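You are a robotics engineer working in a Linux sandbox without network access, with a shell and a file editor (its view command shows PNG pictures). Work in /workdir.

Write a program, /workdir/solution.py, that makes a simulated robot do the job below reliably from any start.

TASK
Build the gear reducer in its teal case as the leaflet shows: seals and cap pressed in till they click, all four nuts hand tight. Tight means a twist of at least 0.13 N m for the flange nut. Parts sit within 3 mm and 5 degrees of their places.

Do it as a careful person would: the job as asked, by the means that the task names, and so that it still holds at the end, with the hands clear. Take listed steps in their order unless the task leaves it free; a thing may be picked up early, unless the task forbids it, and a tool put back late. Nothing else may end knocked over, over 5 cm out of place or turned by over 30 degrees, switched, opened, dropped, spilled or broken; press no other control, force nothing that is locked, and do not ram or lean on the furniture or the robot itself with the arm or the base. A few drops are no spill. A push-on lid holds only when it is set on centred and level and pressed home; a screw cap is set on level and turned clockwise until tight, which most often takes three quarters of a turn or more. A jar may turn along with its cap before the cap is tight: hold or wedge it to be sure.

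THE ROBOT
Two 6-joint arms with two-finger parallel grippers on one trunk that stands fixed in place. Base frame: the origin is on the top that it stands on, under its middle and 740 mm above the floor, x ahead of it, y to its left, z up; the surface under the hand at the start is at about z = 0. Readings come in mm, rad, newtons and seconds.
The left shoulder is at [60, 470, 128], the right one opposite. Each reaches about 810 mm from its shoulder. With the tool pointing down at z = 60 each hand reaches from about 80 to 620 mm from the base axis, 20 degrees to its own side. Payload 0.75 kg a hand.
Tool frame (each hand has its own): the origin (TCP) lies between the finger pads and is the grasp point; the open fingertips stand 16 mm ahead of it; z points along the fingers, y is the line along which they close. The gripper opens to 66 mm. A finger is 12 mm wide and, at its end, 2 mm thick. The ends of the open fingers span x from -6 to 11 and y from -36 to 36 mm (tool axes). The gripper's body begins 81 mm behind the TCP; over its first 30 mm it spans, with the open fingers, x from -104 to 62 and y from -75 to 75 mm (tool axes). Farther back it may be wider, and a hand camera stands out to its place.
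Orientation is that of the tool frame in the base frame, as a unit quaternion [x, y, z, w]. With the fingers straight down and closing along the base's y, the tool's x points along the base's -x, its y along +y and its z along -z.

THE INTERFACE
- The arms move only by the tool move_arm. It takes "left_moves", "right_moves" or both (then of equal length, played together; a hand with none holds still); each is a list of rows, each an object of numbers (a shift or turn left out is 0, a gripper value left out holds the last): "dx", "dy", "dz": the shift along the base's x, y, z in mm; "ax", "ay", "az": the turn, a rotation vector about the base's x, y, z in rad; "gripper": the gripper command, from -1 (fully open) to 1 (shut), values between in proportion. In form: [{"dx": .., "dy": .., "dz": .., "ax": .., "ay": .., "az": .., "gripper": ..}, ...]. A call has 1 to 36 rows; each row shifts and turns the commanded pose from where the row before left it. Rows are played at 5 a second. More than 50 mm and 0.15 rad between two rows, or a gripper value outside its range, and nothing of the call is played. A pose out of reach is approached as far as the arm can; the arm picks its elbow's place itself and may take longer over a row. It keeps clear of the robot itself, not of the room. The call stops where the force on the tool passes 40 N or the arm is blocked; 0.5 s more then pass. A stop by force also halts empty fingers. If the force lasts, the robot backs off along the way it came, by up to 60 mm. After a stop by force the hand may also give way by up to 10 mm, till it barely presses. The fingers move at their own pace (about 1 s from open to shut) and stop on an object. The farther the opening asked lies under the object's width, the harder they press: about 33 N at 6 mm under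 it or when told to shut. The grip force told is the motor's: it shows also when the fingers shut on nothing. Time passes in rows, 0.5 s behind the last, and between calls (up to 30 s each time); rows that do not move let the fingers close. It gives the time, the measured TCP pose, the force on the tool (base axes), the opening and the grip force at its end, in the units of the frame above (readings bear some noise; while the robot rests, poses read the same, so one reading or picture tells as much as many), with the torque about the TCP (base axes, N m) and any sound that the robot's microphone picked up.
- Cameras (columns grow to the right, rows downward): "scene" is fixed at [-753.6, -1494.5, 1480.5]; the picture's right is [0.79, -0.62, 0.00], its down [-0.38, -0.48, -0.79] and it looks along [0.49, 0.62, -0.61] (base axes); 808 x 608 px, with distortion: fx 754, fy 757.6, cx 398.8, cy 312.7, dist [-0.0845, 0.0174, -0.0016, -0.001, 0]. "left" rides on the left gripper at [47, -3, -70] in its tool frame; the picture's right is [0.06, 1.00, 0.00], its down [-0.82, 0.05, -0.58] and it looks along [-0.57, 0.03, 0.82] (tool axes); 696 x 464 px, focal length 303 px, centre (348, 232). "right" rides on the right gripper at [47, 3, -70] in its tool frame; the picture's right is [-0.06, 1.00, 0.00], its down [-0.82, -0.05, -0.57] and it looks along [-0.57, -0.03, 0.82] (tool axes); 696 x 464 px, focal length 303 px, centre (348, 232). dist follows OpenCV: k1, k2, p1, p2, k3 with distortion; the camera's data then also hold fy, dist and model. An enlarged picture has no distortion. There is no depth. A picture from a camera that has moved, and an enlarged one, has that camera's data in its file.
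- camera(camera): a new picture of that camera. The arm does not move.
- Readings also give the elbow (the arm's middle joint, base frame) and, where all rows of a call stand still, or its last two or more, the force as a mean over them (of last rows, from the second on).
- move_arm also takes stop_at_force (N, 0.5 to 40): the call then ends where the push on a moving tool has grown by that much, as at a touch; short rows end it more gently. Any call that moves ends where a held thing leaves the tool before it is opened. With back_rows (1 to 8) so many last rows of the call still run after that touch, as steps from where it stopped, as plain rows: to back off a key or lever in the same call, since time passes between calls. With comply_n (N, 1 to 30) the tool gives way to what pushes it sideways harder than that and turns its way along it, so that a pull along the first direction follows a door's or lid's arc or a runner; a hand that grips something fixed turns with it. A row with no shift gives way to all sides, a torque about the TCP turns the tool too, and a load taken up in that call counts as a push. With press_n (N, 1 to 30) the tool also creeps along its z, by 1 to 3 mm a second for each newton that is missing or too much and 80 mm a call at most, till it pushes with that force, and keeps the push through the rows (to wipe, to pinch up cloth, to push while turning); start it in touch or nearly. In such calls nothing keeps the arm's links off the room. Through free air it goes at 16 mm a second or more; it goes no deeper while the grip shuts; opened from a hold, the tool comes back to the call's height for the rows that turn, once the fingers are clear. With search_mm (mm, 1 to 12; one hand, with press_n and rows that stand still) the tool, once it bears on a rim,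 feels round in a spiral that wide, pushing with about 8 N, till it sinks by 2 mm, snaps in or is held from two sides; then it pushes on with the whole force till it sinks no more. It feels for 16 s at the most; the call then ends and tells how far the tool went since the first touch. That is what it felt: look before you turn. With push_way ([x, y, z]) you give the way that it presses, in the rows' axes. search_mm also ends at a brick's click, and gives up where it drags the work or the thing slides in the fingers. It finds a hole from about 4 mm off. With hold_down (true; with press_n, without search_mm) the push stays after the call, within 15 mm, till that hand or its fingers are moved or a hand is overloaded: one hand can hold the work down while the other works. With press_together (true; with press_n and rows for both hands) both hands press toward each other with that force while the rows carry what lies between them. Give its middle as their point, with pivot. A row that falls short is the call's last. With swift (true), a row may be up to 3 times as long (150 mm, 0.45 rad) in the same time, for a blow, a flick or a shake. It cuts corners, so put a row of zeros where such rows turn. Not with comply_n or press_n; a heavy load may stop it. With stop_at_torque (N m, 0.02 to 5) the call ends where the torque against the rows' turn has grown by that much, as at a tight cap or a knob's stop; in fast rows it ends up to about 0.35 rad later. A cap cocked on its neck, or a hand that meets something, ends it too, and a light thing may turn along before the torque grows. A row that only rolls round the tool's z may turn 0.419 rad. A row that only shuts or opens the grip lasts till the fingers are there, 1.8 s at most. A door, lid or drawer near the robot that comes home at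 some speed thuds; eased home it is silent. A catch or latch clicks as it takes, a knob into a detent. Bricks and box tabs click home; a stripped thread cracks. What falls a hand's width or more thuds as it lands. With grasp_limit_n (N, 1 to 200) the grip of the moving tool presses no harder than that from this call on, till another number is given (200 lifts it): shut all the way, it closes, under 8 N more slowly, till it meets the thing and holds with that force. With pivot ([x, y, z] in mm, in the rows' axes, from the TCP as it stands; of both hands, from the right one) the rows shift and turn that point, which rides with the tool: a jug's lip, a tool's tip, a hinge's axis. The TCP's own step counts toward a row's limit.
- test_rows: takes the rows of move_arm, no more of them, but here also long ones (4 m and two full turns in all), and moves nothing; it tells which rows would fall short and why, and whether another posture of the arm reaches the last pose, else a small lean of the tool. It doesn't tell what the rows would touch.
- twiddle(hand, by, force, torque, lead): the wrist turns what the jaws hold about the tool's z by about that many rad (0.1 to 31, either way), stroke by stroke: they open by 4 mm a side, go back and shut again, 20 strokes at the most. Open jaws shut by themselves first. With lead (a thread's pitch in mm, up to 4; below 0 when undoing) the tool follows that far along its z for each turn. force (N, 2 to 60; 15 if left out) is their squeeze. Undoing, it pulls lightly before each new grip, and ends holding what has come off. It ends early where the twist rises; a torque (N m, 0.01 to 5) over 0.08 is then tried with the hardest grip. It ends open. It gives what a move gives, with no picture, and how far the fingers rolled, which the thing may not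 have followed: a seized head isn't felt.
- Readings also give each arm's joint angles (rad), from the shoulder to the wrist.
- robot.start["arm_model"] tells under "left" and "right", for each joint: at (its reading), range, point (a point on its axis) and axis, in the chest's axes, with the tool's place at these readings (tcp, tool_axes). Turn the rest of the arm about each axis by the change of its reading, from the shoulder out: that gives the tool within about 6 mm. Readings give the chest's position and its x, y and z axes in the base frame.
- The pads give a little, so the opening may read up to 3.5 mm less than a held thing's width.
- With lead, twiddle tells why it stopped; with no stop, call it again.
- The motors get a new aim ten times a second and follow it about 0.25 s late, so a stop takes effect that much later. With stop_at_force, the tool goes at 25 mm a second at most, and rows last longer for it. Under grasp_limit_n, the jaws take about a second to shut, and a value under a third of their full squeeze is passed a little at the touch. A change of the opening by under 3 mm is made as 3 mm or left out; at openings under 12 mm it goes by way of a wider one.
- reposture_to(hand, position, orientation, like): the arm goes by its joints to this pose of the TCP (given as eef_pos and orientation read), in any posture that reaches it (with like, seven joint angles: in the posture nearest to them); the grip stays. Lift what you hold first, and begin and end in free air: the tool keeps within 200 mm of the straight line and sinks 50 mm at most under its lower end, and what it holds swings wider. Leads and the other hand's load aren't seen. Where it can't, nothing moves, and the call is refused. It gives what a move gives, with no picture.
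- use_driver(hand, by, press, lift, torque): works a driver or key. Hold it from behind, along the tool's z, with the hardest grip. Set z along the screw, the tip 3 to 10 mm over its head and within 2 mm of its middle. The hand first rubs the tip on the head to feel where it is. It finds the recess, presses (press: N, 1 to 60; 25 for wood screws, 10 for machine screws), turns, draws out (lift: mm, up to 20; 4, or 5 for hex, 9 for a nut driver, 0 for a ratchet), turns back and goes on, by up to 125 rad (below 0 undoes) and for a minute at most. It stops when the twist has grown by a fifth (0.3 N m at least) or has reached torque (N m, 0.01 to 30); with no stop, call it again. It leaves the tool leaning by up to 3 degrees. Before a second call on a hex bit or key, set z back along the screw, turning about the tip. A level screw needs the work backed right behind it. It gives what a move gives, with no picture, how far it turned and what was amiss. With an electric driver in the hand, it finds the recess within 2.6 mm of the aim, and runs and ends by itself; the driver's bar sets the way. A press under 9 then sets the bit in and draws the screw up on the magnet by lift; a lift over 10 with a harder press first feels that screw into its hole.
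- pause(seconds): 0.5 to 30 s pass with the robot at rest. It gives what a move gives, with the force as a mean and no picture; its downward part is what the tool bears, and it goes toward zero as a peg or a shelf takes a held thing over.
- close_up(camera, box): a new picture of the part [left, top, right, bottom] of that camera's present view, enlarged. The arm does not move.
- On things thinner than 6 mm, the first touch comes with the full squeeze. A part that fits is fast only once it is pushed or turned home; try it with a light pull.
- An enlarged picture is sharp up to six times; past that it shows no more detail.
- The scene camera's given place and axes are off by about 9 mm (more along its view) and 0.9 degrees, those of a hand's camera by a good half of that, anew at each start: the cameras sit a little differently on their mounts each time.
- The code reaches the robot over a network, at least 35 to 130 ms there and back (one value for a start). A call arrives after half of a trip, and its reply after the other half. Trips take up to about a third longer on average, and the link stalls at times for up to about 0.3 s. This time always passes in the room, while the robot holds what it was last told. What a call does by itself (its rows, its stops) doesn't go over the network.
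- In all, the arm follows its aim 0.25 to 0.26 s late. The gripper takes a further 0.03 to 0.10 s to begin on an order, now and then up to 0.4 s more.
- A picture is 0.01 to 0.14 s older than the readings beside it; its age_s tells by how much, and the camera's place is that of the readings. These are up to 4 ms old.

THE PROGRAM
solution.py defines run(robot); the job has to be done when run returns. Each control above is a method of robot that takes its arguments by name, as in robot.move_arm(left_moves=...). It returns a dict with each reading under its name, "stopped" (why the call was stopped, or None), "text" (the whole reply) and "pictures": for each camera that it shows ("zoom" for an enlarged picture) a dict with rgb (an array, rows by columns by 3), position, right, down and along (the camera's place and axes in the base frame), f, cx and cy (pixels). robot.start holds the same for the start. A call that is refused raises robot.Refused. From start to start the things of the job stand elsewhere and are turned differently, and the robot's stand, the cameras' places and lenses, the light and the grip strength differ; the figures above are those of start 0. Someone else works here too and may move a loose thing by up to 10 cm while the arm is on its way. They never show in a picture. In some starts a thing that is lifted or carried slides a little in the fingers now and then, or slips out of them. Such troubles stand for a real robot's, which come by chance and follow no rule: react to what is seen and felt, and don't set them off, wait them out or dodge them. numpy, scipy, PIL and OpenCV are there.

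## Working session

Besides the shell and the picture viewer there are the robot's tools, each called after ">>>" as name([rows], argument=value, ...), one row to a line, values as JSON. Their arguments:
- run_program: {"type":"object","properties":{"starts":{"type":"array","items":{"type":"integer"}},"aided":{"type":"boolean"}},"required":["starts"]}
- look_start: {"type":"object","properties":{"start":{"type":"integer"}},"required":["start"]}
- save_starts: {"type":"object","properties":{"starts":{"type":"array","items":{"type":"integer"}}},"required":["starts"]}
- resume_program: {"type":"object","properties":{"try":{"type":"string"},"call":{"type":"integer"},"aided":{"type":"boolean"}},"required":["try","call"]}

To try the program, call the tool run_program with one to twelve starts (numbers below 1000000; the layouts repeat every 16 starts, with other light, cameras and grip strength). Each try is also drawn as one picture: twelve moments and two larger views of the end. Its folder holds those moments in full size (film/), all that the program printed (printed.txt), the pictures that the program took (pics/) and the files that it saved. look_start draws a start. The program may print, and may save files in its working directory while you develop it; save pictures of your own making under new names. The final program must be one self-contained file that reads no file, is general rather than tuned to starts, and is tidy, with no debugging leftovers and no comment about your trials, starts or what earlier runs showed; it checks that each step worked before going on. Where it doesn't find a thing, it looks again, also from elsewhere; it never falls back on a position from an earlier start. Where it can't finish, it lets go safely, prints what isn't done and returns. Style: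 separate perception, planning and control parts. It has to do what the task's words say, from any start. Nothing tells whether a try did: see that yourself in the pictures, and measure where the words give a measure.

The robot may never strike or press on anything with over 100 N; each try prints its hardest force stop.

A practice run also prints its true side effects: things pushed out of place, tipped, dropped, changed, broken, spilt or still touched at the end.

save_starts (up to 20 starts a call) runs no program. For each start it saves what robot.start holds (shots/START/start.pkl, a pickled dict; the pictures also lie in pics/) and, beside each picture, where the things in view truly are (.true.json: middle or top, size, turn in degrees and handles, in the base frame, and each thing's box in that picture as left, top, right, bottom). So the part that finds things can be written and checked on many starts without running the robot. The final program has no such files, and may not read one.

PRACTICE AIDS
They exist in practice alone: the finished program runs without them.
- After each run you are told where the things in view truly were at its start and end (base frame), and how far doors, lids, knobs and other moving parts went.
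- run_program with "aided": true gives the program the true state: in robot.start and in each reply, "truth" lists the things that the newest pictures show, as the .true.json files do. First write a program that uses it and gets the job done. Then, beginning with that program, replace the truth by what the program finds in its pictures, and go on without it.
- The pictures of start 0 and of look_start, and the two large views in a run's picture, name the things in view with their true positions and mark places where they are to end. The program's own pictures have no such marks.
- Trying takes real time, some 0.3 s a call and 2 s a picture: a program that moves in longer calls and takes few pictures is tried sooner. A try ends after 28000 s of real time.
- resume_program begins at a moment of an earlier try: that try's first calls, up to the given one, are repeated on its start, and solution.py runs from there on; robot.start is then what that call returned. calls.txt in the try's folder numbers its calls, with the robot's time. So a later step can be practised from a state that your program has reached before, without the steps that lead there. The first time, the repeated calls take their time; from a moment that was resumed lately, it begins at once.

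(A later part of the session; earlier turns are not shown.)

```bash
cd /workdir; cat src/d_shapes.py src/d_zparts.py
```

```text
# ======================================================================================
# GEOMETRY: the case and the hand
# ======================================================================================

# The case's frame lies on the table under the layshaft, with y towards the input shaft.
OUTPUT, LAY, INPUT = -58.0, 0.0, 48.0
PLATE_TOP, FLOOR, RIM, STUD_TOP = 8.07, 23.87, 67.2, 103.0
PLATE = np.array([[-83.4, -134.3, 0], [83.4, -134.3, 0], [83.4, 108, 0], [-83.4, 108, 0]])
INSIDE, OUTSIDE = Oval(-57.73, 51.36, 47.77, 37.08), Oval(-57.73, 57.72, 47.77, 44.4)
STUDS = np.array([[-63.65, -57.57], [63.65, -57.57], [-51, 44.06], [51, 44.06]])
POCKETS = {OUTPUT: 24.37, LAY: 18.12, INPUT: 18.12}


def from_studs(points):
    return np.linalg.norm(points[..., None, :2] - STUDS, axis=-1).min(-1)


def in_case_wall(points):
    studs = from_studs(points)
    wall = (INSIDE.distance(points) > 0) & (OUTSIDE.distance(points) < 0) | (studs < 11)
    return wall & (points[..., 2] < RIM - 0.5) | (studs < 5) & (points[..., 2] < STUD_TOP)


def plate_outline(eye):
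    pieces = []
    for start, end in zip(PLATE, np.roll(PLATE, -1, 0)):
        outward, count = np.cross(unit(end - start), Z), int(length(end - start) / 6)
        pieces += [segment(start + PLATE_TOP * Z, end + PLATE_TOP * Z, outward, WARMER, count),
                   segment(start, end, outward, BRIGHTER, count // 2).facing(eye, 0.25)]
    return Outline.join(pieces)


def rim_outline():
    outside = OUTSIDE.outline(RIM, LESS_RED)
    pieces = [INSIDE.outline(RIM, REDDER), outside[from_studs(outside.points) > 18]]
    for stud in STUDS:
        outward = 0 if stud[0] > 0 else np.pi
        pieces.append(arc(11.12, RIM, LESS_RED, 8, stud, (outward - 1.4, outward + 1.4)))
    return Outline.join(pieces)


def empty_case(eye):
    pockets = [arc(radius, FLOOR, REDDER, 36, (0, y)) for y, radius in POCKETS.items()]
    outline = Outline.join(pockets + [rim_outline(), plate_outline(eye)])
    return outline[in_sight(outline.points, eye, in_case_wall)]


# A finger in the tool's frame, with y counted from its pad: the corners of its tip and of its root.
TIP = 16.0
FINGER = np.array([[8.3, 0, TIP], [-1.7, 0, TIP], [8.3, 1.57, TIP], [-15.7, 3.94, -20], [13.6, 22.3, -20]])


def finger_outline(opening):
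    pieces = []
    for side in (1, -1):
        near, far, back, far_root, near_root = (FINGER + opening / 2 * Y) * (1, side, 1)
        pieces += [segment(near, far, -side * Y, BRIGHTER, 14),
                   segment(far + 0.05 * (far_root - far), far_root, -side * Y, BRIGHTER, 20),
                   segment(back + 0.03 * (near_root - back), back + 0.6 * (near_root - back), X + Z, BRIGHTER, 20),
                   segment(near + 0.5 * side * Y, near + 1.3 * side * Y, X + Z, BRIGHTER, 3)]
    return Outline.join(pieces)


def finger_hulls(opening):
    """Corners of the two fingers as far back as the camera sees them."""
    corners = np.vstack([FINGER, [[-1.7, 1.6, TIP], [11, 0, -45], [17, 40, -50], [-24, 4, -45], [-26, 42, -50]]])
    return [(corners + opening / 2 * Y) * (1, side, 1) for side in (1, -1)]

# ======================================================================================
# GEOMETRY: the parts
# ======================================================================================


class Prism:
    """An upright piece of a thing, between the heights low and high."""

    def distance(self, points, footed=False):
        """Signed distance from the piece. A footed piece reaches down to the table."""
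        along = points[..., 2] - self.high
        return from_block(self.across(points), along if footed else np.maximum(along, self.low - points[..., 2]))

    def corners(self):
        return np.vstack([self.border() + z * Z for z in (self.low, self.high)])


@dataclass
class Tube(Prism):
    """A round piece. A drawn tube's flanks belong to the part's outline."""
    inner: float
    outer: float
    low: float
    high: float
    centre: tuple = (0.0, 0.0)
    drawn: bool = True

    def across(self, points):
        radius = np.hypot(points[..., 0] - self.centre[0], points[..., 1] - self.centre[1])
        return np.maximum(radius - self.outer, self.inner - radius if self.inner else -np.inf)

    def border(self):
        return arc(self.outer, 0, ANY, 24, self.centre).points


@dataclass
class Block(Prism):
    half: tuple
    low: float
    high: float
    centre: tuple = (0.0, 0.0)
    drawn = False

    def across(self, points):
        return from_block(*np.moveaxis(abs(points[..., :2] - self.centre) - self.half, -1, 0))

    def border(self):
        return np.c_[np.array([[1, 1], [-1, 1], [-1, -1], [1, -1]]) * self.half + self.centre, np.zeros(4)]


@dataclass
class Wall(Prism):
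    """A piece that follows the case's wall."""
    low: float
    high: float
    drawn = False

    def across(self, points):
        return np.maximum(OUTSIDE.distance(points), -INSIDE.distance(points))

    def border(self):
        return OUTSIDE.outline(0, ANY, 8).points


@dataclass
class Grip:
    """Where the pads close on a part: between two heights, on something of this width."""
    width: float
    low: float
    high: float
    aside: float = 0.0          # how far the pads' middle lies off the centre, along their line
    centre: tuple = (0.0, 0.0)
    facings: tuple = ()         # in the part's frame; any will do if none is given
    room: float = 7.0           # the gap on each side before the fingers close
    force: float = 200.0


@dataclass(eq=False)
class Part:
    """A kind of thing. Its frame lies in its underside, on its axis."""
    name: str
    pieces: list
    edges: list = ()
    grips: list = ()
    swatches: list = ()         # (colour, inner radius, outer radius, height, centre) as seen from above
    fold: int = 0               # how often its outline repeats in a turn; 0 if it is round
    tumbles: tuple = ()         # the angles at which it lies when it has fallen over

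    def __post_init__(self):
        self.hull = np.vstack([piece.corners() for piece in self.pieces])
        self.height = float(self.hull[:, 2].max())
        self.radius = float(np.hypot(*self.hull[:, :2].T).max())

    def distance(self, points, footed=False):
        return np.min([piece.distance(points, footed) for piece in self.pieces], axis=0)

    def __call__(self, eye):
        """The part's edges that an eye can see."""
        sides = [flanks(tube.outer, tube.low + 1, tube.high - 1, eye, ANY, int(tube.high - tube.low) // 2, tube.centre)
                 for tube in self.pieces if tube.drawn and tube.high - tube.low > 5]
        outline = Outline.join(self.edges + sides)
        return outline[in_sight(outline.points, eye, lambda points: self.distance(points) < -0.4)]


def teeth(count, root, tip, z, half=1.0):
    """The tooth flanks on a gear's face."""
    pieces = []
    for angle in np.arange(count) * 2 * np.pi / count:
        for side in (1, -1):
            pieces.append(segment([root + 0.8, (half + 0.65) * side, z], [tip - 0.5, half * side, z], side * Y, ANY, 2)
                          .placed(pose(axes=turn(angle * Z))))
    return Outline.join(pieces)


def hexagon(across, z):
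    sides = [segment([across / 2, -across * 0.25, z], [across / 2, across * 0.25, z], X, ANY, 6)]
    return Outline.join([sides[0].placed(pose(axes=turn(k * np.pi / 3 * Z))) for k in range(6)])


def bearing(name, bore, inner_ring, outer_ring, outer, height):
    wall = outer - np.sqrt(bore ** 2 - 6 ** 2)
    return Part(name, [Tube(bore, outer, 0, height, drawn=False)],
                [arc(inner_ring, height - 0.45, REDDER), arc(outer_ring, height - 0.45, LESS_RED, 60),
                 arc(outer, height - 0.6, ANY, 30), arc(bore, height - 0.6, ANY, 20)],
                [Grip(2 * outer, height - 5, height)]
                + [Grip(wall, height - 5, height, side * (outer - wall / 2), room=bore / 3) for side in (1, -1)],
                [("red", inner_ring + 0.7, outer_ring - 0.7, height), ("not red", 0, bore + 0.5, height),
                 ("not red", outer, outer + 4, height), ("table", outer + 4, outer + 9, 0)])


def seal(name, bore, outer):
    return Part(name, [Tube(bore, outer, 0, 8)],
                [arc(outer, 7, ANY, 60), arc(outer, 0.8, ANY, 60), arc(bore, 7, ANY, 30), arc(bore, 0.8, ANY, 30)],
                [Grip(2 * outer, 3, 8)],
                [("black", bore + 1.5, outer - 1.5, 8), ("not black", 0, bore - 3, 4), ("table", outer + 4, outer + 9, 0)])


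SMALL_BEARING = bearing("small bearing", 7.55, 10.1, 15.05, 17.5, 11)
LARGE_BEARING = bearing("large bearing", 12.55, 15.25, 20.65, 23.5, 12)
SMALL_SEAL, LARGE_SEAL = seal("small seal", 7.65, 19), seal("large seal", 12.65, 25)

CAP = Part("cap", [Tube(0, 19, 0, 8)], [arc(19, 7, ANY, 60), arc(19, 0.6, LESS_YELLOW, 60)], [Grip(38, 3, 8)],
           [("yellow", 0, 17.5, 8), ("not yellow", 23, 28, 4)])

SLEEVE = Part("sleeve", [Tube(12.7, 16.1, 0, 16.5, drawn=False)],
              [arc(16.1, 15.7, ANY, 60), arc(12.7, 15.7, ANY, 50), arc(16.1, 0.5, ANY, 30)], [Grip(32.2, 6, 16.5)],
              [("dim", 13.2, 15.8, 16), ("not black", 0, 6, 8), ("table", 22, 27, 0)])

NUT = Part("nut", [Tube(5.2, 10.4, 0, 2.5), Tube(5.2, 8.5, 2.5, 12, drawn=False)],
           [hexagon(16.4, 11.6), arc(5.9, 11.6, BRIGHTER, 30), arc(10.55, 1.8, ANY, 40)],
           [Grip(17, 4, 12, facings=tuple(np.pi / 6 + np.arange(6) * np.pi / 3))],
           [("grey", 5.8, 8.6, 12), ("dim", 0, 3.8, 12), ("table", 15, 20, 0)], fold=6)

KEY_TOP = 34.0
HOLLOW_SHAFT = Part("hollow shaft", [Tube(8, 12.25, 14, 88), Tube(8, 15.5, 11.5, 14), Tube(8, 12.25, 0, 11.5)],
                    [arc(7.85, 86.8, BRIGHTER, 40), arc(12.25, 86.7, ANY, 50), arc(15.5, 13.4, ANY, 50), arc(12.25, 1, ANY, 30)],
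                    [Grip(24.5, 68, 88)],
                    [("grey", 8.8, 11.8, 88), ("dim", 0, 6.5, 88), ("table", 24, 30, 0)], tumbles=(rad(92.5),))

PINION = Part("input pinion",
              [Tube(0, 7.25, 57.5, 104), Tube(0, 10, 48, 57.5), Tube(0, 11.5, 30, 48, drawn=False),
               Tube(0, 10, 10.5, 30), Tube(0, 7.25, 0, 10.5), Tube(14.5, 15.8, 30, 48)],
              [arc(7.25, 103.2, ANY, 30), arc(10, 56.7, ANY, 30), arc(10, 48, ANY, 20), arc(10, 11.2, ANY, 20),
               arc(7.25, 1, ANY, 20), teeth(14, 11.5, 16, 48, 0.75)],
              [Grip(14.5, 82, 104)],
              [("grey", 0, 6, 104), ("foreign", 9, 15, 46), ("table", 26, 32, 0)], fold=14, tumbles=(rad(98), rad(73)))

LAYSHAFT = Part("layshaft",
                [Tube(0, 7.25, 57.5, 68), Tube(0, 10, 46, 57.5), Tube(0, 33, 34, 46, drawn=False), Tube(0, 15, 13, 34),
                 Tube(0, 10, 10.5, 13), Tube(0, 7.25, 0, 10.5), Tube(35, 35.8, 34, 46)],
                [arc(7.25, 66.8, ANY, 24), arc(9.7, 57.4, ANY, 24), arc(27, 45.7, BRIGHTER, 60), arc(13, 45.7, ANY, 30),
                 arc(7.25, 1, ANY, 20), teeth(34, 31.3, 35.8, 45.7)],
                [Grip(20, 47.5, 57.5)],
                [("grey", 14, 30, 46), ("table", 46, 52, 10)], fold=34, tumbles=(rad(50), rad(128)))

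KEYWAY = [segment([13, 4 * side, 26], [16, 4 * side, 26], side * Y, BRIGHTER, 6) for side in (1, -1)]
KEYWAY.append(segment([16.2, -3.5, 26], [16.2, 3.5, 26], X, BRIGHTER, 10))
WHEEL = Part("wheel", [Tube(12.6, 19.2, 0, 26, drawn=False), Tube(12.6, 45.5, 0, 11, drawn=False), Tube(36.5, 45.5, 0, 14)],
             [arc(13.1, 26, BRIGHTER, 40, span=(0.4, 2 * np.pi - 0.4)), arc(18.8, 26, DARKER, 50), arc(36.6, 13.7, BRIGHTER, 80),
              teeth(44, 41.3, 45.5, 13.7)] + KEYWAY,
             [Grip(38.4, 14.5, 26)],
             [("bronze", 21, 40, 14), ("dim", 0, 8, 26), ("not bronze", 51, 57, 7)], fold=1)

BOSSES = {OUTPUT: (17.0, 25.45, 28.7), LAY: (11.5, 19.45, 22.8), INPUT: (11.5, 19.45, 22.8)}
EAR_TOP, BOSS_TOP = 16.2, 23.0
PLAIN_SIDE = OUTSIDE.grown(0.2).outline(0, ANY)
PLAIN_SIDE = PLAIN_SIDE[from_studs(PLAIN_SIDE.points) > 17]
COVER = Part("cover",
             [Tube(inner, outer, 4, BOSS_TOP, (0, y), drawn=False) for y, (_, inner, outer) in BOSSES.items()]
             + [Tube(5.5, 11, 0, EAR_TOP, tuple(stud), drawn=False) for stud in STUDS]
             + [Tube(BOSSES[y][0], radius, 0, 4, (0, y)) for y, radius in ((OUTPUT, 57.5), (LAY, 50), (INPUT, 44))],
             [arc(radius, BOSS_TOP, cue, 36, (0, y)) for y, (_, inner, outer) in BOSSES.items()
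              for radius, cue in ((inner, BRIGHTER), (outer, DARKER))]
             + [arc(radius, EAR_TOP, cue, 16, stud) for stud in STUDS for radius, cue in ((5.35, BRIGHTER), (10.8, ANY))]
             + [PLAIN_SIDE.placed(pose(3.2 * Z))],
             [Grip(45.6, 8, 23, facings=(np.pi / 2, -np.pi / 2), room=6)],
             [("teal", 30, 52, 4, (0, OUTPUT)), ("teal", 24, 40, 4, (0, INPUT))]
             + [("teal", 6, 10, 16, tuple(stud)) for stud in STUDS]
             + [("not teal", 0, 10, 4, centre) for centre in ((0, -132), (0, 108), (68, -8), (-68, -8))], fold=1)

MORE_GREEN = tuple(-np.array(LESS_GREEN))
GASKET = Part("gasket",
              [Tube(5.6, 11.3, 0, 2, tuple(stud)) for stud in STUDS] + [Wall(0, 2)],
              [PLAIN_SIDE.placed(pose(Z)).cued(LESS_GREEN), INSIDE.grown(-0.15).outline(1, MORE_GREEN)]
              + [arc(5.4, 1, MORE_GREEN, 16, stud) for stud in STUDS],
              [Grip(7, -2.5, 2, centre=(side * 45.0, 14.0), room=8, force=20,
                    facings=(side * OUTSIDE.taper + np.pi / 2, side * OUTSIDE.taper - np.pi / 2)) for side in (1, -1)],
              [("green", 0, 3, 2, tuple(point)) for point in OUTSIDE.grown(-3.3).outline(0, ANY, 6).points[:, :2]]
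              + [("green", 6, 10, 2, tuple(stud)) for stud in STUDS] + [("not green", 0, 30, 2)], fold=1)

CASE = Part("case",
            [Block((83.4, 121.15), 0, PLATE_TOP, (0, -13.15)), Wall(0, RIM)]
            + [Tube(0, 11.1, 0, RIM, tuple(stud), drawn=False) for stud in STUDS]
            + [Tube(0, 4.9, RIM, STUD_TOP, tuple(stud)) for stud in STUDS],
            [arc(radius, FLOOR, REDDER, 36, (0, y)) for y, radius in POCKETS.items()] + [rim_outline()])
MAST = Part("mast", [Tube(0, 55, 0, 40), Tube(0, 35, 0, 600)])
PEDESTAL = Part("arm's foot", [Tube(0, 108, 0, 22), Tube(0, 65, 0, 170)])
RACK = Part("rack", [Block((25, 97), 0, 14)])
TRAY = Part("tray", [Block((62, 95), 0, 3, (0, -12))] + [Block((62, 4), 0, 10, (0, y)) for y in (-85, -11, 59)])
LEAFLET = Part("leaflet", [Block((60, 213), 0, 300, (60, 0))])
LEAFLET_LEAN = rad(25)


@dataclass(eq=False)
class Item:
    """A thing and where it is."""
    part: Part
    pose: np.ndarray

    @property
    def place(self):
        return self.pose[:3, 3]

    @property
    def hull(self):
        return carry(self.pose, self.part.hull)

    @property
    def upright(self):
        return lean_of(self.pose) < rad(20)

    def distance(self, points, footed=False):
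        return self.part.distance(carry(inverse(self.pose), points), footed and self.upright)

    def outline(self, eye):
        return self.part(carry(inverse(self.pose), eye)).placed(self.pose)


class Bench:
    """Everything on the table."""

    def __init__(self, case, loose, fixtures):
        self.case, self.loose, self.fixtures, self.fitted = Item(CASE, case), loose, fixtures, []

    def things(self, ignore=()):
        return [item for item in [self.case] + self.fixtures + self.fitted + self.loose if item not in ignore]

    def fitted_one(self, part):
        return next((item for item in self.fitted if item.part is part), None)

    def in_case(self, y, z, x=0.0):
        return self.case.pose @ pose([x, y, z])

    def clearance(self, ignore=(), enough=12.0):
        """A function that tells how near points come to anything on their way down from above."""
        boxes = [(item, item.hull[:, :2].min(0) - enough, item.hull.max(0) + enough) for item in self.things(ignore)]

        def nearest(points):
            least, low, high = enough, points.min(0), points.max(0)
            for item, start, end in boxes:
                if (high[:2] > start).all() and (low < end).all():
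                    near = points[(points[:, :2] > start).all(1) & (points < end).all(1)]
                    least = min(least, item.distance(near, footed=True).min(initial=enough))
            return least
        return nearest

    def covers(self, points, eye, also=(), ignore=()):
        """Whether the case, its parts or some other things stand between points and an eye."""
        items = [item for item in [self.case] + self.fitted + list(also) if item not in ignore]

        def solid(probes):
            inside = np.zeros(probes.shape[:-1], bool)
            for item in items:
                near = ((probes > item.hull.min(0)) & (probes < item.hull.max(0))).all(-1)
                inside[near] |= item.distance(probes[near]) < -0.4
            return inside
        return ~in_sight(points, eye, solid)

    def assembly(self, eye, held=()):
        """The edges of the case and its parts that an eye sees, as a shape in the case's frame."""
        into_case = inverse(self.case.pose)
        outline = Outline.join([item.outline(eye) for item in [self.case] + self.fitted])
        closed = RIM + 3.5 if self.fitted_one(COVER) else RIM + 0.5 if self.fitted_one(GASKET) else 0
        outline = Outline.join([outline[outline.points[:, 2] > closed],
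                                plate_outline(carry(into_case, eye)).placed(self.case.pose)])
        outline = outline[~self.covers(outline.points, eye, held)].placed(into_case)
        return lambda _eye: outline
```

```bash
cd /workdir; cat src/e_vision.py src/f_calibration.py src/g_scene.py
```

```text
# ======================================================================================
# PERCEPTION: pictures and edge fitting
# ======================================================================================


class View:
    """A picture with its camera. 'read' is the camera's pose as read, 'pose' the best estimate."""

    def __init__(self, picture, side=None, tool_read=None, opening=None):
        self.side, self.tool_read, self.tool, self.opening = side, tool_read, tool_read, opening
        self.rgb = picture["rgb"]
        self.f, self.centre = picture["f"], np.array([picture["cx"], picture["cy"]], float)
        axes = np.array([picture["right"], picture["down"], picture["along"]], float).T
        self.read = pose(picture["position"], Rotation.from_matrix(axes).as_matrix())
        self.pose = self.read
        logs = np.log(cv2.GaussianBlur(self.rgb.astype(np.float32), (0, 0), 0.7) + 12)
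        self.cues = logs @ np.float32([[1 / 3, 1, 0], [1 / 3, -1, 1], [1 / 3, 0, -1]])
        self.hidden = np.zeros(self.rgb.shape[:2], np.uint8)

    @property
    def eye(self):
        return self.pose[:3, 3]

    def depth(self, points):
        return (points - self.eye) @ self.pose[:3, 2]

    def project(self, points):
        local = (np.asarray(points, float) - self.eye) @ self.pose[:3, :3]
        return local[..., :2] / np.maximum(local[..., 2:], 1.0) * self.f + self.centre

    def ray(self, pixels):
        flat = (np.asarray(pixels, float) - self.centre) / self.f
        return np.concatenate([flat, np.ones(flat.shape[:-1] + (1,))], -1) @ self.pose[:3, :3].T

    def on_level(self, pixels, z):
        rays = self.ray(pixels)
        return self.eye + rays * (z - self.eye[2]) / np.minimum(rays[..., 2:], -1e-3)

    def sample(self, pixels, image=None):
        pixels = np.asarray(pixels, np.float32)
        flat = pixels.reshape(-1, 2)
        padded = np.pad(flat, ((0, -len(flat) % 1024 + 1024), (0, 0))).reshape(-1, 1024, 2)
        image = self.cues if image is None else image
        values = cv2.remap(image, padded, None, cv2.INTER_LINEAR, borderMode=cv2.BORDER_REPLICATE)
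        return values.reshape((-1,) + image.shape[2:])[:len(flat)].reshape(pixels.shape[:-1] + image.shape[2:])

    def shows(self, pixels, hidden=None):
        height, width = self.hidden.shape
        inside = ((pixels > 3) & (pixels < (width - 4, height - 4))).all(-1)
        return inside & (self.sample(pixels, self.hidden if hidden is None else hidden) == 0)

    def hide(self, points, margin=3):
        """Marks the hull of these points as covered by something near."""
        points = points[self.depth(points) > 5]
        if len(points) > 2:
            hull = cv2.convexHull(np.clip(self.project(points), -20000, 20000).astype(np.int32))
            cv2.fillPoly(self.hidden, [hull], 255)
            cv2.polylines(self.hidden, [hull], True, 255, 2 * margin + 1)

    def normals(self, outline):
        """Pixels of an outline's points and the outward directions across it in the picture."""
        pixels = self.project(outline.points)
        along = unit(self.project(outline.points + 0.1 * outline.along) - pixels)
        normals = along[:, ::-1] * (1, -1)
        outward = self.project(outline.points + 0.1 * outline.across) - pixels
        return pixels, normals * np.where((outward * normals).sum(1) < 0, -1, 1)[:, None]


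def edge_strength(change, cue):
    """How strongly colour changes look like the edges that their cues describe."""
    vague = ~cue.any(-1)
    size = np.sqrt(((change * np.float32([0.7, 1.5, 1.5])) ** 2).sum(-1))
    return np.where(vague, size, (change * cue).sum(-1))


def find_edges(view, outline, reach, faint):
    """Looks across an outline for its edges. Gives pixels, normals, offsets and which were found."""
    pixels, normals = view.normals(outline)
    pitch = max(0.5, reach / 14)
    gap = max(1, int(round(1.0 / pitch)))
    offsets = np.arange(-np.ceil(reach / pitch) - gap, np.ceil(reach / pitch) + gap + 1) * pitch
    across = pixels[:, None] + offsets[None, :, None] * normals[:, None]
    sideways = normals[:, None, ::-1] * (1.2, -1.2)
    strips = sum(view.sample(across + k * sideways) for k in (-1, 0, 1)) / 3
    strength = edge_strength(strips[:, 2 * gap:] - strips[:, :-2 * gap], outline.cue[:, None])
    offsets = offsets[gap:-gap]
    peak = np.zeros(strength.shape, bool)
    peak[:, 1:-1] = (strength[:, 1:-1] >= strength[:, 2:]) & (strength[:, 1:-1] > strength[:, :-2])
    merit = np.sqrt(np.maximum(strength, 0)) * peak * (1 - 0.4 * (offsets / reach) ** 2)
    rows, best = np.arange(len(outline)), np.clip(merit.argmax(1), 1, len(offsets) - 2)
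    before, at, after = (strength[rows, best + k] for k in (-1, 0, 1))
    fine = np.clip(0.5 * (before - after) / np.minimum(before - 2 * at + after, -1e-6), -1, 1)
    found = peak[rows, best] & (at > faint)
    return pixels, normals, offsets[best] + fine * pitch, found


@dataclass
class Fit:
    """A shape's pose in a picture, what the picture tells of it and how well the edges agree."""
    pose: np.ndarray
    information: np.ndarray
    matched: int
    share: float

    def spread(self, prior):
        return np.linalg.inv(self.information + np.linalg.inv(prior))


def seen_outline(view, shape, frame):
    outline = shape(carry(inverse(frame), view.eye)).placed(frame)
    return outline[view.shows(view.project(outline.points)) & (view.depth(outline.points) > 10)]


def fit_shape(views, shape, guess, prior, reaches, start=None, faint=0.06):
    """Fits a shape (its outline as a function of the eye) to pictures. Reaches are in mm."""
    views = views if isinstance(views, list) else [views]
    frame, stiffness = guess if start is None else start, np.linalg.inv(prior)
    information, matched, total = np.zeros((6, 6)), 0, 0
    for reach in reaches:
        slopes, misses, grains, total = [], [], [], 0
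        for view in views:
            outline = seen_outline(view, shape, frame)
            if len(outline) < 4:
                continue
            scale = view.f / np.median(view.depth(outline.points))
            window = max(2.0, reach * scale)
            pixels, normals, offsets, found = find_edges(view, outline, window, faint)
            points, flat = outline.points[found], (pixels[found] - view.centre) / view.f
            gradient = np.c_[normals[found], -(normals[found] * flat).sum(1)] @ view.pose[:3, :3].T
            gradient *= view.f / view.depth(points)[:, None]
            slopes.append(np.c_[gradient, np.cross(points - frame[:3, 3], gradient)])
            misses.append(offsets[found])
            grains.append(np.tile([max(0.6, 0.12 * scale), window], (found.sum(), 1)))
            total += len(outline)
        if not total:
            return Fit(frame, np.zeros((6, 6)), 0, 0.0)
        slopes, misses, (grain, window) = np.vstack(slopes), np.concatenate(misses), np.vstack(grains).T
        pull, step = difference(guess, frame), np.zeros(6)
        for shrink in (0.7, 0.5, 0.35, 0.25, 0.2, 0.2):
            width = np.maximum(grain, window * shrink)
            weights = 1 / (1 + ((misses - slopes @ step) / width) ** 2) ** 2 / (2.5 * width) ** 2
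            information = slopes.T @ (slopes * weights[:, None])
            step = np.linalg.solve(information + stiffness, slopes.T @ (weights * misses) + stiffness @ pull)
        matched = int((abs(misses - slopes @ step) < 1.6 * grain).sum())
        frame = nudged(frame, step)
    return Fit(frame, information, matched, matched / total)


def edge_score(view, outline, pixels, normals, gap):
    """The mean edge strength along outlines drawn at these pixels (any leading axes)."""
    smooth = cv2.GaussianBlur(view.cues, (0, 0), 0.6 * gap)
    change = view.sample(pixels + gap * normals, smooth) - view.sample(pixels - gap * normals, smooth)
    return (np.clip(edge_strength(change, outline.cue), -0.3, 0.3) * view.shows(pixels)).mean(-1)


def best_shifts(view, shape, frame, reach, pitch, count=1):
    """Slides a shape sideways to the line of sight, and gives the poses at which its edges match best."""
    outline = seen_outline(view, shape, frame)
    if len(outline) < 8:
        return [frame]
    outline = outline[::max(1, len(outline) // 150)]
    depth = np.median(view.depth(outline.points))
    scale = view.f / depth
    pixels, normals = view.normals(outline)
    steps = np.arange(-reach, reach + 0.1, pitch) * scale
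    grid = np.stack(np.meshgrid(steps, steps), -1)
    score = edge_score(view, outline, pixels + grid[:, :, None], normals, max(1.0, 0.8 * pitch * scale))
    score = np.where(score >= cv2.dilate(score.astype(np.float32), np.ones((5, 5))) - 1e-6, score, -1)
    order = np.argsort(-score.ravel())[:count]
    return [shifted(frame, view.pose[:3, :2] @ shift / scale) for shift in grid.reshape(-1, 2)[order]]


# ======================================================================================
# PERCEPTION: calibration
# ======================================================================================


class Calibration:
    """One Gaussian over each arm's reading errors, its camera's mount and the case's pose.

    An arm has 27 numbers: six joint offsets, a shift and a turn of the tool, a shift that grows
    with the tool's place, and a shift and a turn of the camera on the tool.
    """
    ARM = np.r_[rad([0.8, 0.4, 0.4, 2.5, 1.8, 1.5]), [4.0] * 3, rad([0.3] * 3), [0.004] * 9, [5.0] * 3, rad([0.4] * 3)]
    CASE = np.r_[60.0, 60.0, 0.05, rad([0.02, 0.02, 20.0])]
    SPANS = {"left": slice(0, 27), "right": slice(27, 54)}
    MIDDLE = np.array([330.0, 0.0, 170.0])

    def __init__(self, arms):
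        self.arms = arms
        self.scale = np.r_[self.ARM, self.ARM, self.CASE]
        self.state, self.covariance = np.zeros(60), np.diag(self.scale ** 2)
        self.rough_case = np.eye(4)

    def _numbers(self, side, state):
        return (self.state if state is None else state)[self.SPANS[side]]

    def case(self, state=None):
        return nudged(self.rough_case, (self.state if state is None else state)[54:])

    def tool(self, side, read, state=None):
        """Where a tool truly is when it is read at this pose."""
        arm, numbers = self.arms[side], self._numbers(side, state)
        q = arm.solve(read)
        step = difference(arm.tool(q + numbers[:6]), arm.tool(q)) + numbers[6:12]
        step[:3] += numbers[12:21].reshape(3, 3) @ (read[:3, 3] - self.MIDDLE)
        return nudged(read, step)

    def reading_for(self, side, tool):
        """What the tool's pose will read when it truly is at this pose."""
        read = tool
        for _ in range(3):
            read = nudged(read, difference(tool, self.tool(side, read)))
        return read

    def mount(self, view, state=None):
        return nudged(inverse(view.tool_read) @ view.read, self._numbers(view.side, state)[21:])

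    def camera(self, view, state=None):
        return self.tool(view.side, view.tool_read, state) @ self.mount(view, state)

    def place(self, view):
        """Gives a hand camera's view the best known poses, and marks what its fingers cover."""
        view.tool, view.pose = self.tool(view.side, view.tool_read), self.camera(view)
        view.hidden[:] = 0
        for corners in finger_hulls(view.opening):
            view.hide(carry(view.tool, corners), int(view.f / 60))
        return view

    def learn_case(self, view, fit):
        assumed = view.pose
        return self._learn(lambda state: assumed @ inverse(self.camera(view, state)) @ self.case(state),
                           fit, spread(0.2, 0.06))

    def learn_fingers(self, view, fit):
        assumed = view.pose
        return self._learn(lambda state: assumed @ inverse(self.mount(view, state)), fit, spread(0.3, 0.1))

    def _learn(self, predict, fit, floor):
        """An iterated Kalman step. A fit that is far off the prediction is left out."""
        noise = fit.spread(spread(50, 20)) + floor
        state = self.state
        for _ in range(2):
            expected = predict(state)
            slopes = np.array([difference(predict(state + 0.01 * size * axis), expected) / (0.01 * size)
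                               for size, axis in zip(self.scale, np.eye(60))]).T
            miss = difference(fit.pose, expected) + slopes @ (state - self.state)
            weight = np.linalg.inv(slopes @ self.covariance @ slopes.T + noise)
            gain = self.covariance @ slopes.T @ weight
            state = self.state + gain @ miss
        if miss @ weight @ miss > 45:
            return False
        self.state, self.covariance = state, self.covariance - gain @ slopes @ self.covariance
        return True

# ======================================================================================
# PERCEPTION: colours and the case
# ======================================================================================

TABLE_TINT = np.float32([0.13, 0.33])


def tints(view):
    """A view's cues with the table's brightness taken as 0 and the colour cast taken out."""
    sample = view.cues[::4, ::4][view.hidden[::4, ::4] == 0]
    table = TABLE_TINT
    for width in (0.2, 0.1, 0.07):
        near = sample[(abs(sample[:, 1:] - table) < width).all(1) & (sample[:, 0] > 4.0)]
        if len(near) < 50:
            return view.cues - np.float32([4.9, 0, 0])
        table = np.median(near[:, 1:], axis=0)
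    return view.cues - np.float32(np.r_[np.median(near[:, 0]), table - TABLE_TINT])


def blobs(mask):
    """The pixels of each connected patch of a mask, the largest first."""
    count, labels, stats, _ = cv2.connectedComponentsWithStats(mask.astype(np.uint8))
    order = 1 + np.argsort(-stats[1:, cv2.CC_STAT_AREA])
    return [np.argwhere(labels == label)[:, ::-1].astype(float) for label in order[:30]]


def spot_case(views):
    """Roughly where the case stands: its floor is the largest reddish patch."""
    best, best_area = None, 1500.0
    for view in views:
        tint = tints(view)
        for pixels in blobs((tint[..., 1] > 0.42) & (tint[..., 2] < 0.45) & (view.hidden == 0))[:1]:
            points = view.on_level(pixels, FLOOR)
            area = (view.depth(points) ** 3).sum() / view.f ** 2 / (view.eye[2] - FLOOR)
            if area > best_area:
                best, best_area = points.mean(0) * (1, 1, 0), area
    return best


def search_case(view, rough, spins, reach):
    """Fits the empty case in a view whose camera may be some degrees off."""
    starts = []
    for spin in spins:
        frame = best_shifts(view, empty_case, spun(rough, spin), reach, 3)[0]
        starts.append(fit_shape(view, empty_case, frame, spread(10, 3, spin=8), [7, 6, 4, 3]))
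    frame = max(starts, key=lambda fit: fit.matched).pose
    tilts = [nudged(frame, np.r_[0, 0, 0, tilt]) for tilt in 0.06 * np.array([0 * X, X, -X, Y, -Y])]
    fits = [fit_shape(view, empty_case, best_shifts(view, empty_case, tilted, 8, 2)[0], spread(10, 3), [5, 4, 3, 2, 1.5, 1, 1])
            for tilted in tilts]
    return max(fits, key=lambda fit: fit.matched)


def fit_fingers(view, reach):
    """Finds the hand's own fingers in its picture, as a pose of the tool."""
    def shape(_eye):
        return finger_outline(view.opening)

    view.hidden[:] = 0
    starts = [view.tool]
    if reach:
        starts = [best_shifts(view, shape, shifted(view.tool, depth * view.pose[:3, 2]), reach, 1)[0] for depth in (-8, 0, 8)]
    fits = [fit_shape(view, shape, start, spread(6, 0.4), [4, 3, 2, 1, 0.5, 0.5], faint=0.15) for start in starts]
    return max(fits, key=lambda fit: fit.matched)


# ======================================================================================
# PERCEPTION: measuring parts
# ======================================================================================

FINE_REACHES = [1.5, 1.0, 0.8, 0.6, 0.5]


def best_spin(view, shape, frame, period, count):
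    """Turns a shape about its axis to where its edges match best."""
    def score(turned):
        outline = seen_outline(view, shape, turned)
        return edge_score(view, outline, *view.normals(outline), 1.5) if len(outline) > 8 else -1

    return max((spun(frame, angle) for angle in np.arange(count) * period / count), key=score)


def measure_on_table(view, item, reach):
    """Fits a part that stands within reach of where it is thought to be."""
    part, fits = item.part, []
    middle = carry(item.pose, 0.7 * part.height * Z)
    for frame in best_shifts(view, part, item.pose, reach, max(0.8, reach / 14), 3):
        seen = view.on_level(view.project(middle + frame[:3, 3] - item.place), middle[2])
        frame = shifted(item.pose, seen - middle)
        if part.fold > 1:
            frame = best_spin(view, part, frame, 2 * np.pi / part.fold, 8)
        fits.append(fit_shape(view, part, frame, spread(3, 0.3, 1.5, 5), [2.5] * (part.fold == 1) + FINE_REACHES))
    return max(fits, key=lambda fit: fit.matched)


def measure_in_hand(view, part, expected):
    """Fits a held part. The pads let it slide along them and pitch, but hardly anything else."""
    axes = np.kron(np.eye(2), view.tool[:3, :3])
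    prior = np.diag(np.r_[2.5, 0.6, 2.5, rad([1.0, 3.0, 2.0])] ** 2)
    lever = moved_origin(expected[:3, 3] - carry(view.tool, TIP * Z))
    prior = lever @ axes @ prior @ axes.T @ lever.T
    fits = [fit_shape(view, part, expected, prior, FINE_REACHES, start)
            for start in [expected] + best_shifts(view, part, expected, 7, 0.7, 2)]
    return max(fits, key=lambda fit: fit.matched)


def measure_assembly(view, bench, held=()):
    """Where the case appears to be from the arm's present posture."""
    shape = bench.assembly(view.eye, held)
    lever = moved_origin(bench.case.place - view.tool[:3, 3])
    prior = lever @ spread(1.5, 0.3) @ lever.T
    return fit_shape(view, shape, bench.case.pose, prior, [3, 2, 1.5, 1, 0.7, 0.7])
```

```bash
cd /workdir; cat src/h_plan.py src/k_hand.py
```

```text
# ======================================================================================
# PLANNING: tool poses and reach
# ======================================================================================

SIDES = {"left": 1, "right": -1}


def tool_axes(facing, lean=0.0):
    """A tool that points down, its camera looking towards 'facing' and its tip leaning that way."""
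    return turn(facing * Z) @ turn(-lean * Y) @ TOOL_DOWN


def elbow_room(arm, tool):
    """How far an elbow may still swing out to the left, where the wall is."""
    q = arm.solve(tool)
    elbow = arm.shoulder[1] + arm.upper * np.sin(q[1] + arm.crook) * np.sin(q[0])
    return abs(arm.shoulder[1]) + 30 - elbow


def reachable(arm, tool, spare=20.0):
    """Whether an arm takes a pose with length to spare, inside its ranges and with its elbow in."""
    if arm.stretch(tool) < spare:
        return False
    q = arm.solve(tool)
    in_range = (q > arm.low + 0.15).all() and (q < arm.high - 0.15).all() and abs(q[3]) < 1.2 and q[4] > 0.25
    return in_range and elbow_room(arm, tool) > 0


def within_reach(arm, tool, spare=14.0):
    """The same TCP, with the wrist swung in or out as far as the arm's reach and its elbow ask."""
    axis = np.cross(radial(heading(tool[:3, 3] - arm.shoulder)), Z)
    for _ in range(45):
        way = 1 if arm.stretch(tool) < spare else -1 if elbow_room(arm, tool) < -5 else 0
        if not way:
            break
        tool = nudged(tool, np.r_[0, 0, 0, way * rad(1) * axis])
    return tool


def viewpoint(hand, target, distance, swing=0.0, lean=0.0):
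    """A tool pose from which the camera sees a target clear of the fingers."""
    mount = hand.calibration.mount(hand.camera)
    local = mount[:3, 3] + distance * np.array([-np.sin(rad(17)), 0, np.cos(rad(17))])
    outward = heading(target - hand.arm.shoulder)
    axes = tool_axes(outward + swing, lean)
    for _ in range(30):
        if hand.arm.stretch(pose(target - axes @ local, axes)) >= 20:
            break
        axes = turn(rad(2) * np.cross(radial(outward), Z)) @ axes
    return pose(target - axes @ local, axes)


# ======================================================================================
# PLANNING: grasps
# ======================================================================================

PAD = 3.0
LEANS = rad([0, 4, -4, 8, -8, 12, -12, 16, -16, 20, -20, 25, -25, 30, -30])
FACINGS = rad(np.arange(0, 360, 10))


def box_points(low, high, pitch):
    grids = np.meshgrid(*(np.linspace(a, b, int((b - a) / pitch) + 2) for a, b in zip(low, high)))
    points = np.stack(grids, -1).reshape(-1, 3)
    return points[((points == low) | (points == high)).any(1)]


def finger_points():
    """Points on a finger, with y counted from its pad."""
    layers = []
    for z in np.r_[TIP:-30:-4, -34:-81:-9]:
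        low, high = (np.interp(-z, [-TIP, 20, 50], edge) for edge in ([-2.5, -16, -26], [9, 14, 17]))
        layers.append(box_points((low, 0, z), (high, min(42, 2 + 0.575 * (TIP - z)), z), 6 if z > -30 else 10))
    return np.unique(np.vstack(layers), axis=0)


FINGER_POINTS = finger_points()
BODY_POINTS = np.vstack([box_points((-25, -75, -111), (35, 75, -81), 11), box_points((42, -15, -100), (66, 15, -66), 9),
                         box_points((-104, -22, -140), (-55, 22, -92), 11)])


def hand_points(opening):
    return np.vstack([(FINGER_POINTS + opening / 2 * Y) * (1, side, 1) for side in (1, -1)] + [BODY_POINTS])


def grasp_pose(grip, facing, lean):
    """The tool's pose in the frame of the part that it grips."""
    axes, depth = tool_axes(facing, lean), (grip.high - grip.low) / 2
    middle = np.r_[grip.centre, grip.low + depth] + grip.aside * axes[:, 1]
    return pose(middle - axes @ [PAD, 0, TIP - depth], axes)


@dataclass
class Seat:
    """Where a part is to go."""
    pose: np.ndarray
    entry: float                # from this far above on, the part has to be lined up
    release: float = 0.0        # the fingers get no farther than this above it
    keyed: bool = False         # whether the part's turn about its axis matters
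    hosts: tuple = ()           # things that the fingertips may touch


@dataclass
class Hold:
    """How a hand takes a part: the tool's facing in the part's frame at the pick and at the seat."""
    side: str
    grip: Grip
    lean: float
    taken: float
    set_down: float
    merit: float

    @property
    def grasp(self):
        return grasp_pose(self.grip, self.taken, self.lean)


def rate_tool(arm, tool, rise, points, clearance):
    """The merit of working at a tool pose that is reached from so far above."""
    if not (reachable(arm, tool, 12) and reachable(arm, raised(tool, rise), 8)):
        return -np.inf
    room = clearance(carry(tool, points))
    if room < 1.0:
        return -np.inf
    return 8 * np.log(room) - 0.12 * max(0.0, 50 - arm.stretch(tool)) - 0.8 * arm.solve(tool)[5] ** 2


def plan_hold(bench, arms, item, seat):
    """The best way for one hand to take a part to a seat, or None."""
    at_pick, at_seat = bench.clearance([item]), bench.clearance([item, *seat.hosts])
    best = None
    for grip in item.part.grips:
        opened, loosened = hand_points(grip.width + 2 * grip.room), hand_points(grip.width + 3)
        takes = np.array(grip.facings) if grip.facings else FACINGS
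        sets = takes if seat.keyed else FACINGS
        for lean in LEANS:
            toll = 0.35 * np.degrees(abs(lean)) + (6 if grip.aside else 0)
            if best and best.merit > 16 * np.log(12) - toll:
                break
            for side, arm in arms.items():
                placed = np.array([rate_tool(arm, raised(seat.pose, seat.release) @ grasp_pose(grip, facing, lean),
                                             seat.entry - seat.release + 10, loosened, at_seat) for facing in sets])
                if not np.isfinite(placed).any():
                    continue
                picked = np.array([rate_tool(arm, item.pose @ grasp_pose(grip, facing, lean), 25, opened, at_pick)
                                   for facing in takes])
                take, put = ((picked + placed).argmax(),) * 2 if seat.keyed else (picked.argmax(), placed.argmax())
                merit = picked[take] + placed[put] - toll
                if np.isfinite(merit) and (best is None or merit > best.merit):
                    best = Hold(side, grip, lean, takes[take], sets[put], merit)
    return best

# ======================================================================================
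# CONTROL: the arms
# ======================================================================================

ROW_KEYS = ("dx", "dy", "dz", "ax", "ay", "az")
WIDEST = 66.0
FINGERTIPS = np.array([PAD, 0, TIP])
# Joint steps too small to be worth starting: the other joints make up for them.
STICKING = np.array([0.4, 9.0, 2.5, 1.5, 0.8, 2.0]) / 1000


def joint_play(arm, q):
    """Half the play that friction leaves between each joint and its command."""
    span = length((arm.tool(q)[:3, 3] - arm.shoulder)[:2])
    return np.array([3.3, 3 + 0.03 * span, 7.5, 4.0, 3.5, 3.0]) / 1000


class Link:
    """The robot with its newest readings."""

    def __init__(self, robot):
        self.robot, self.readings = robot, robot.start

    def call(self, name, **arguments):
        self.readings = getattr(self.robot, name)(**arguments)
        return self.readings

    def picture(self, camera, box=None):
        reply = self.robot.camera(camera=camera) if box is None else self.robot.close_up(camera=camera, box=box)
        return reply["pictures"][camera if box is None else "zoom"]


class Hand:
    """An arm with its gripper and camera. Its goals are true poses of the tool."""

    def __init__(self, link, side, calibration):
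        self.link, self.side, self.calibration = link, side, calibration
        self.arm = calibration.arms[side]
        self.bearing = np.zeros(6)      # the way that each joint last moved
        self.camera = View(link.readings["pictures"][side], side, self.read, self.opening)

    def _reading(self, name):
        return self.link.readings[f"{self.side}_{name}"]

    @property
    def read(self):
        return pose(self._reading("eef_pos"), Rotation.from_quat(self._reading("orientation")).as_matrix())

    @property
    def tool(self):
        return self.calibration.tool(self.side, self.read)

    @property
    def opening(self):
        return self._reading("gripper_width")

    @property
    def force(self):
        return np.array(self._reading("wrist_force"))

    # ---- pictures

    def look(self, points=None):
        """A picture, enlarged to hold these points if any are given."""
        box = None
        if points is not None:
            camera, size = self.camera, np.array(self.camera.rgb.shape[1::-1])
            camera.pose = self.tool @ self.calibration.mount(camera)
            pixels = np.clip(camera.project(points), 0, size)
            half = size / 2 * np.clip((np.ptp(pixels, axis=0) / size).max(), 1 / 6, 1)
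            middle = np.clip((pixels.min(0) + pixels.max(0)) / 2, half, size - half)
            box = [int(edge) for edge in np.r_[middle - half, middle + half]]
        return self.calibration.place(View(self.link.picture(self.side, box), self.side, self.read, self.opening))

    # ---- motions

    def _joint_path(self, goals, pace):
        """Joint angles, row by row, along straight legs. A wide turn follows the joints' own way."""
        path, start = [], self.read
        for goal in goals:
            end = self.calibration.reading_for(self.side, goal)
            q_start, q_end = self.arm.solve(start), self.arm.solve(end)
            step, roll = difference(end, start), abs(q_end - q_start)[5]
            count = int(np.ceil(max(length(step[:3]) / pace, max(length(step[3:]), roll) / 0.135, 1e-6)))
            for share in np.arange(1, count + 1) / count:
                tool = nudged(start, share * step)
                if max(length(step[3:]), roll) > 0.6:
                    tool[:3, :3] = self.arm.tool(q_start + share * (q_end - q_start))[:3, :3]
                path.append(self.arm.solve(within_reach(self.arm, tool, 5)))
            start = end
        return path

    def _rows(self, path, point):
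        """Rows that lead the joints along a path, taking up their play where they turn back."""
        now, moving = self.arm.solve(self.read), np.zeros(6, bool)
        rows, aim = [], self.arm.tool(now + self.bearing * joint_play(self.arm, now))
        for q in path:
            going = np.ones(6, bool)
            for joint in (1, 2, 3, 0, 4, 5):
                step = q[joint] - now[joint]
                going[joint] = abs(step) > STICKING[joint] or moving[joint] and step * self.bearing[joint] > 0
                if not going[joint]:
                    q = self.arm.with_joints_held(q, now, ~going, point)
            self.bearing = np.where(going, np.sign(q - now), self.bearing)
            now, moving, last = q, moving | going, aim
            aim = self.arm.tool(now + self.bearing * joint_play(self.arm, now))
            step = difference(aim, last)
            count = int(np.ceil(max(length(step[:3]) / 49.5, length(step[3:]) / 0.148, 1e-6)))
            rows += [dict(zip(ROW_KEYS, map(float, step / count))) for _ in range(count)]
        return rows

    def play(self, rows, **options):
        """Plays rows. Gives why they were stopped, or None."""
        for first in range(0, len(rows), 36):
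            stopped = self.link.call("move_arm", **{f"{self.side}_moves": rows[first:first + 36]}, **options)["stopped"]
            if stopped:
                self.bearing = np.zeros(6)
                return stopped
        return None

    def move(self, *goals, point=FINGERTIPS, pace=45.0, opening=None, rest=2, **options):
        """Moves through the goals. 'point' rides on the tool and is kept on its course most exactly."""
        rows = self._rows(self._joint_path(goals, pace), point) + [{"dz": 0.0}] * rest
        if opening is not None:
            rows[0]["gripper"] = self._grip_value(opening)
        return self.play(rows, **options)

    def travel(self, goal, level, **options):
        """Goes up to a level, across and down to the goal."""
        ends = [within_reach(self.arm, raised(end, level - end[2, 3])) for end in (self.tool, goal) if end[2, 3] < level - 5]
        if self.move(*ends, goal, **options):
            raise Trouble(f"the {self.side} arm was stopped on its way")

    def shift(self, step, point=FINGERTIPS, pace=8.0, **options):
        return self.move(shifted(self.tool, step), point=point, pace=pace, **options)

    def settle(self, goal, point=FINGERTIPS, sideways=0.6, upward=1.5, askew=1.0, tries=5):
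        """Moves in free air until a point that rides on the tool is where the goal puts it."""
        for left in range(tries, -1, -1):
            tool = self.tool
            miss = carry(goal, point) - carry(tool, point)
            turned = length(difference(goal, tool)[3:]) > rad(askew)
            if length(miss[:2]) < sideways and abs(miss[2]) < upward and not turned:
                return True
            if left:
                miss[2] *= abs(miss[2]) > upward
                axes = (goal if turned else tool)[:3, :3]
                self.move(pose(carry(tool, point) + miss - axes @ point, axes), point=point, pace=12)
        return False

    @staticmethod
    def _grip_value(opening):
        return float(np.clip(1 - 2 * opening / WIDEST, -1, 1))

    def grip(self, opening, **options):
        """Sets the fingers and waits for them."""
        self.play([{"gripper": self._grip_value(opening)}], **options)
        return self.opening
```

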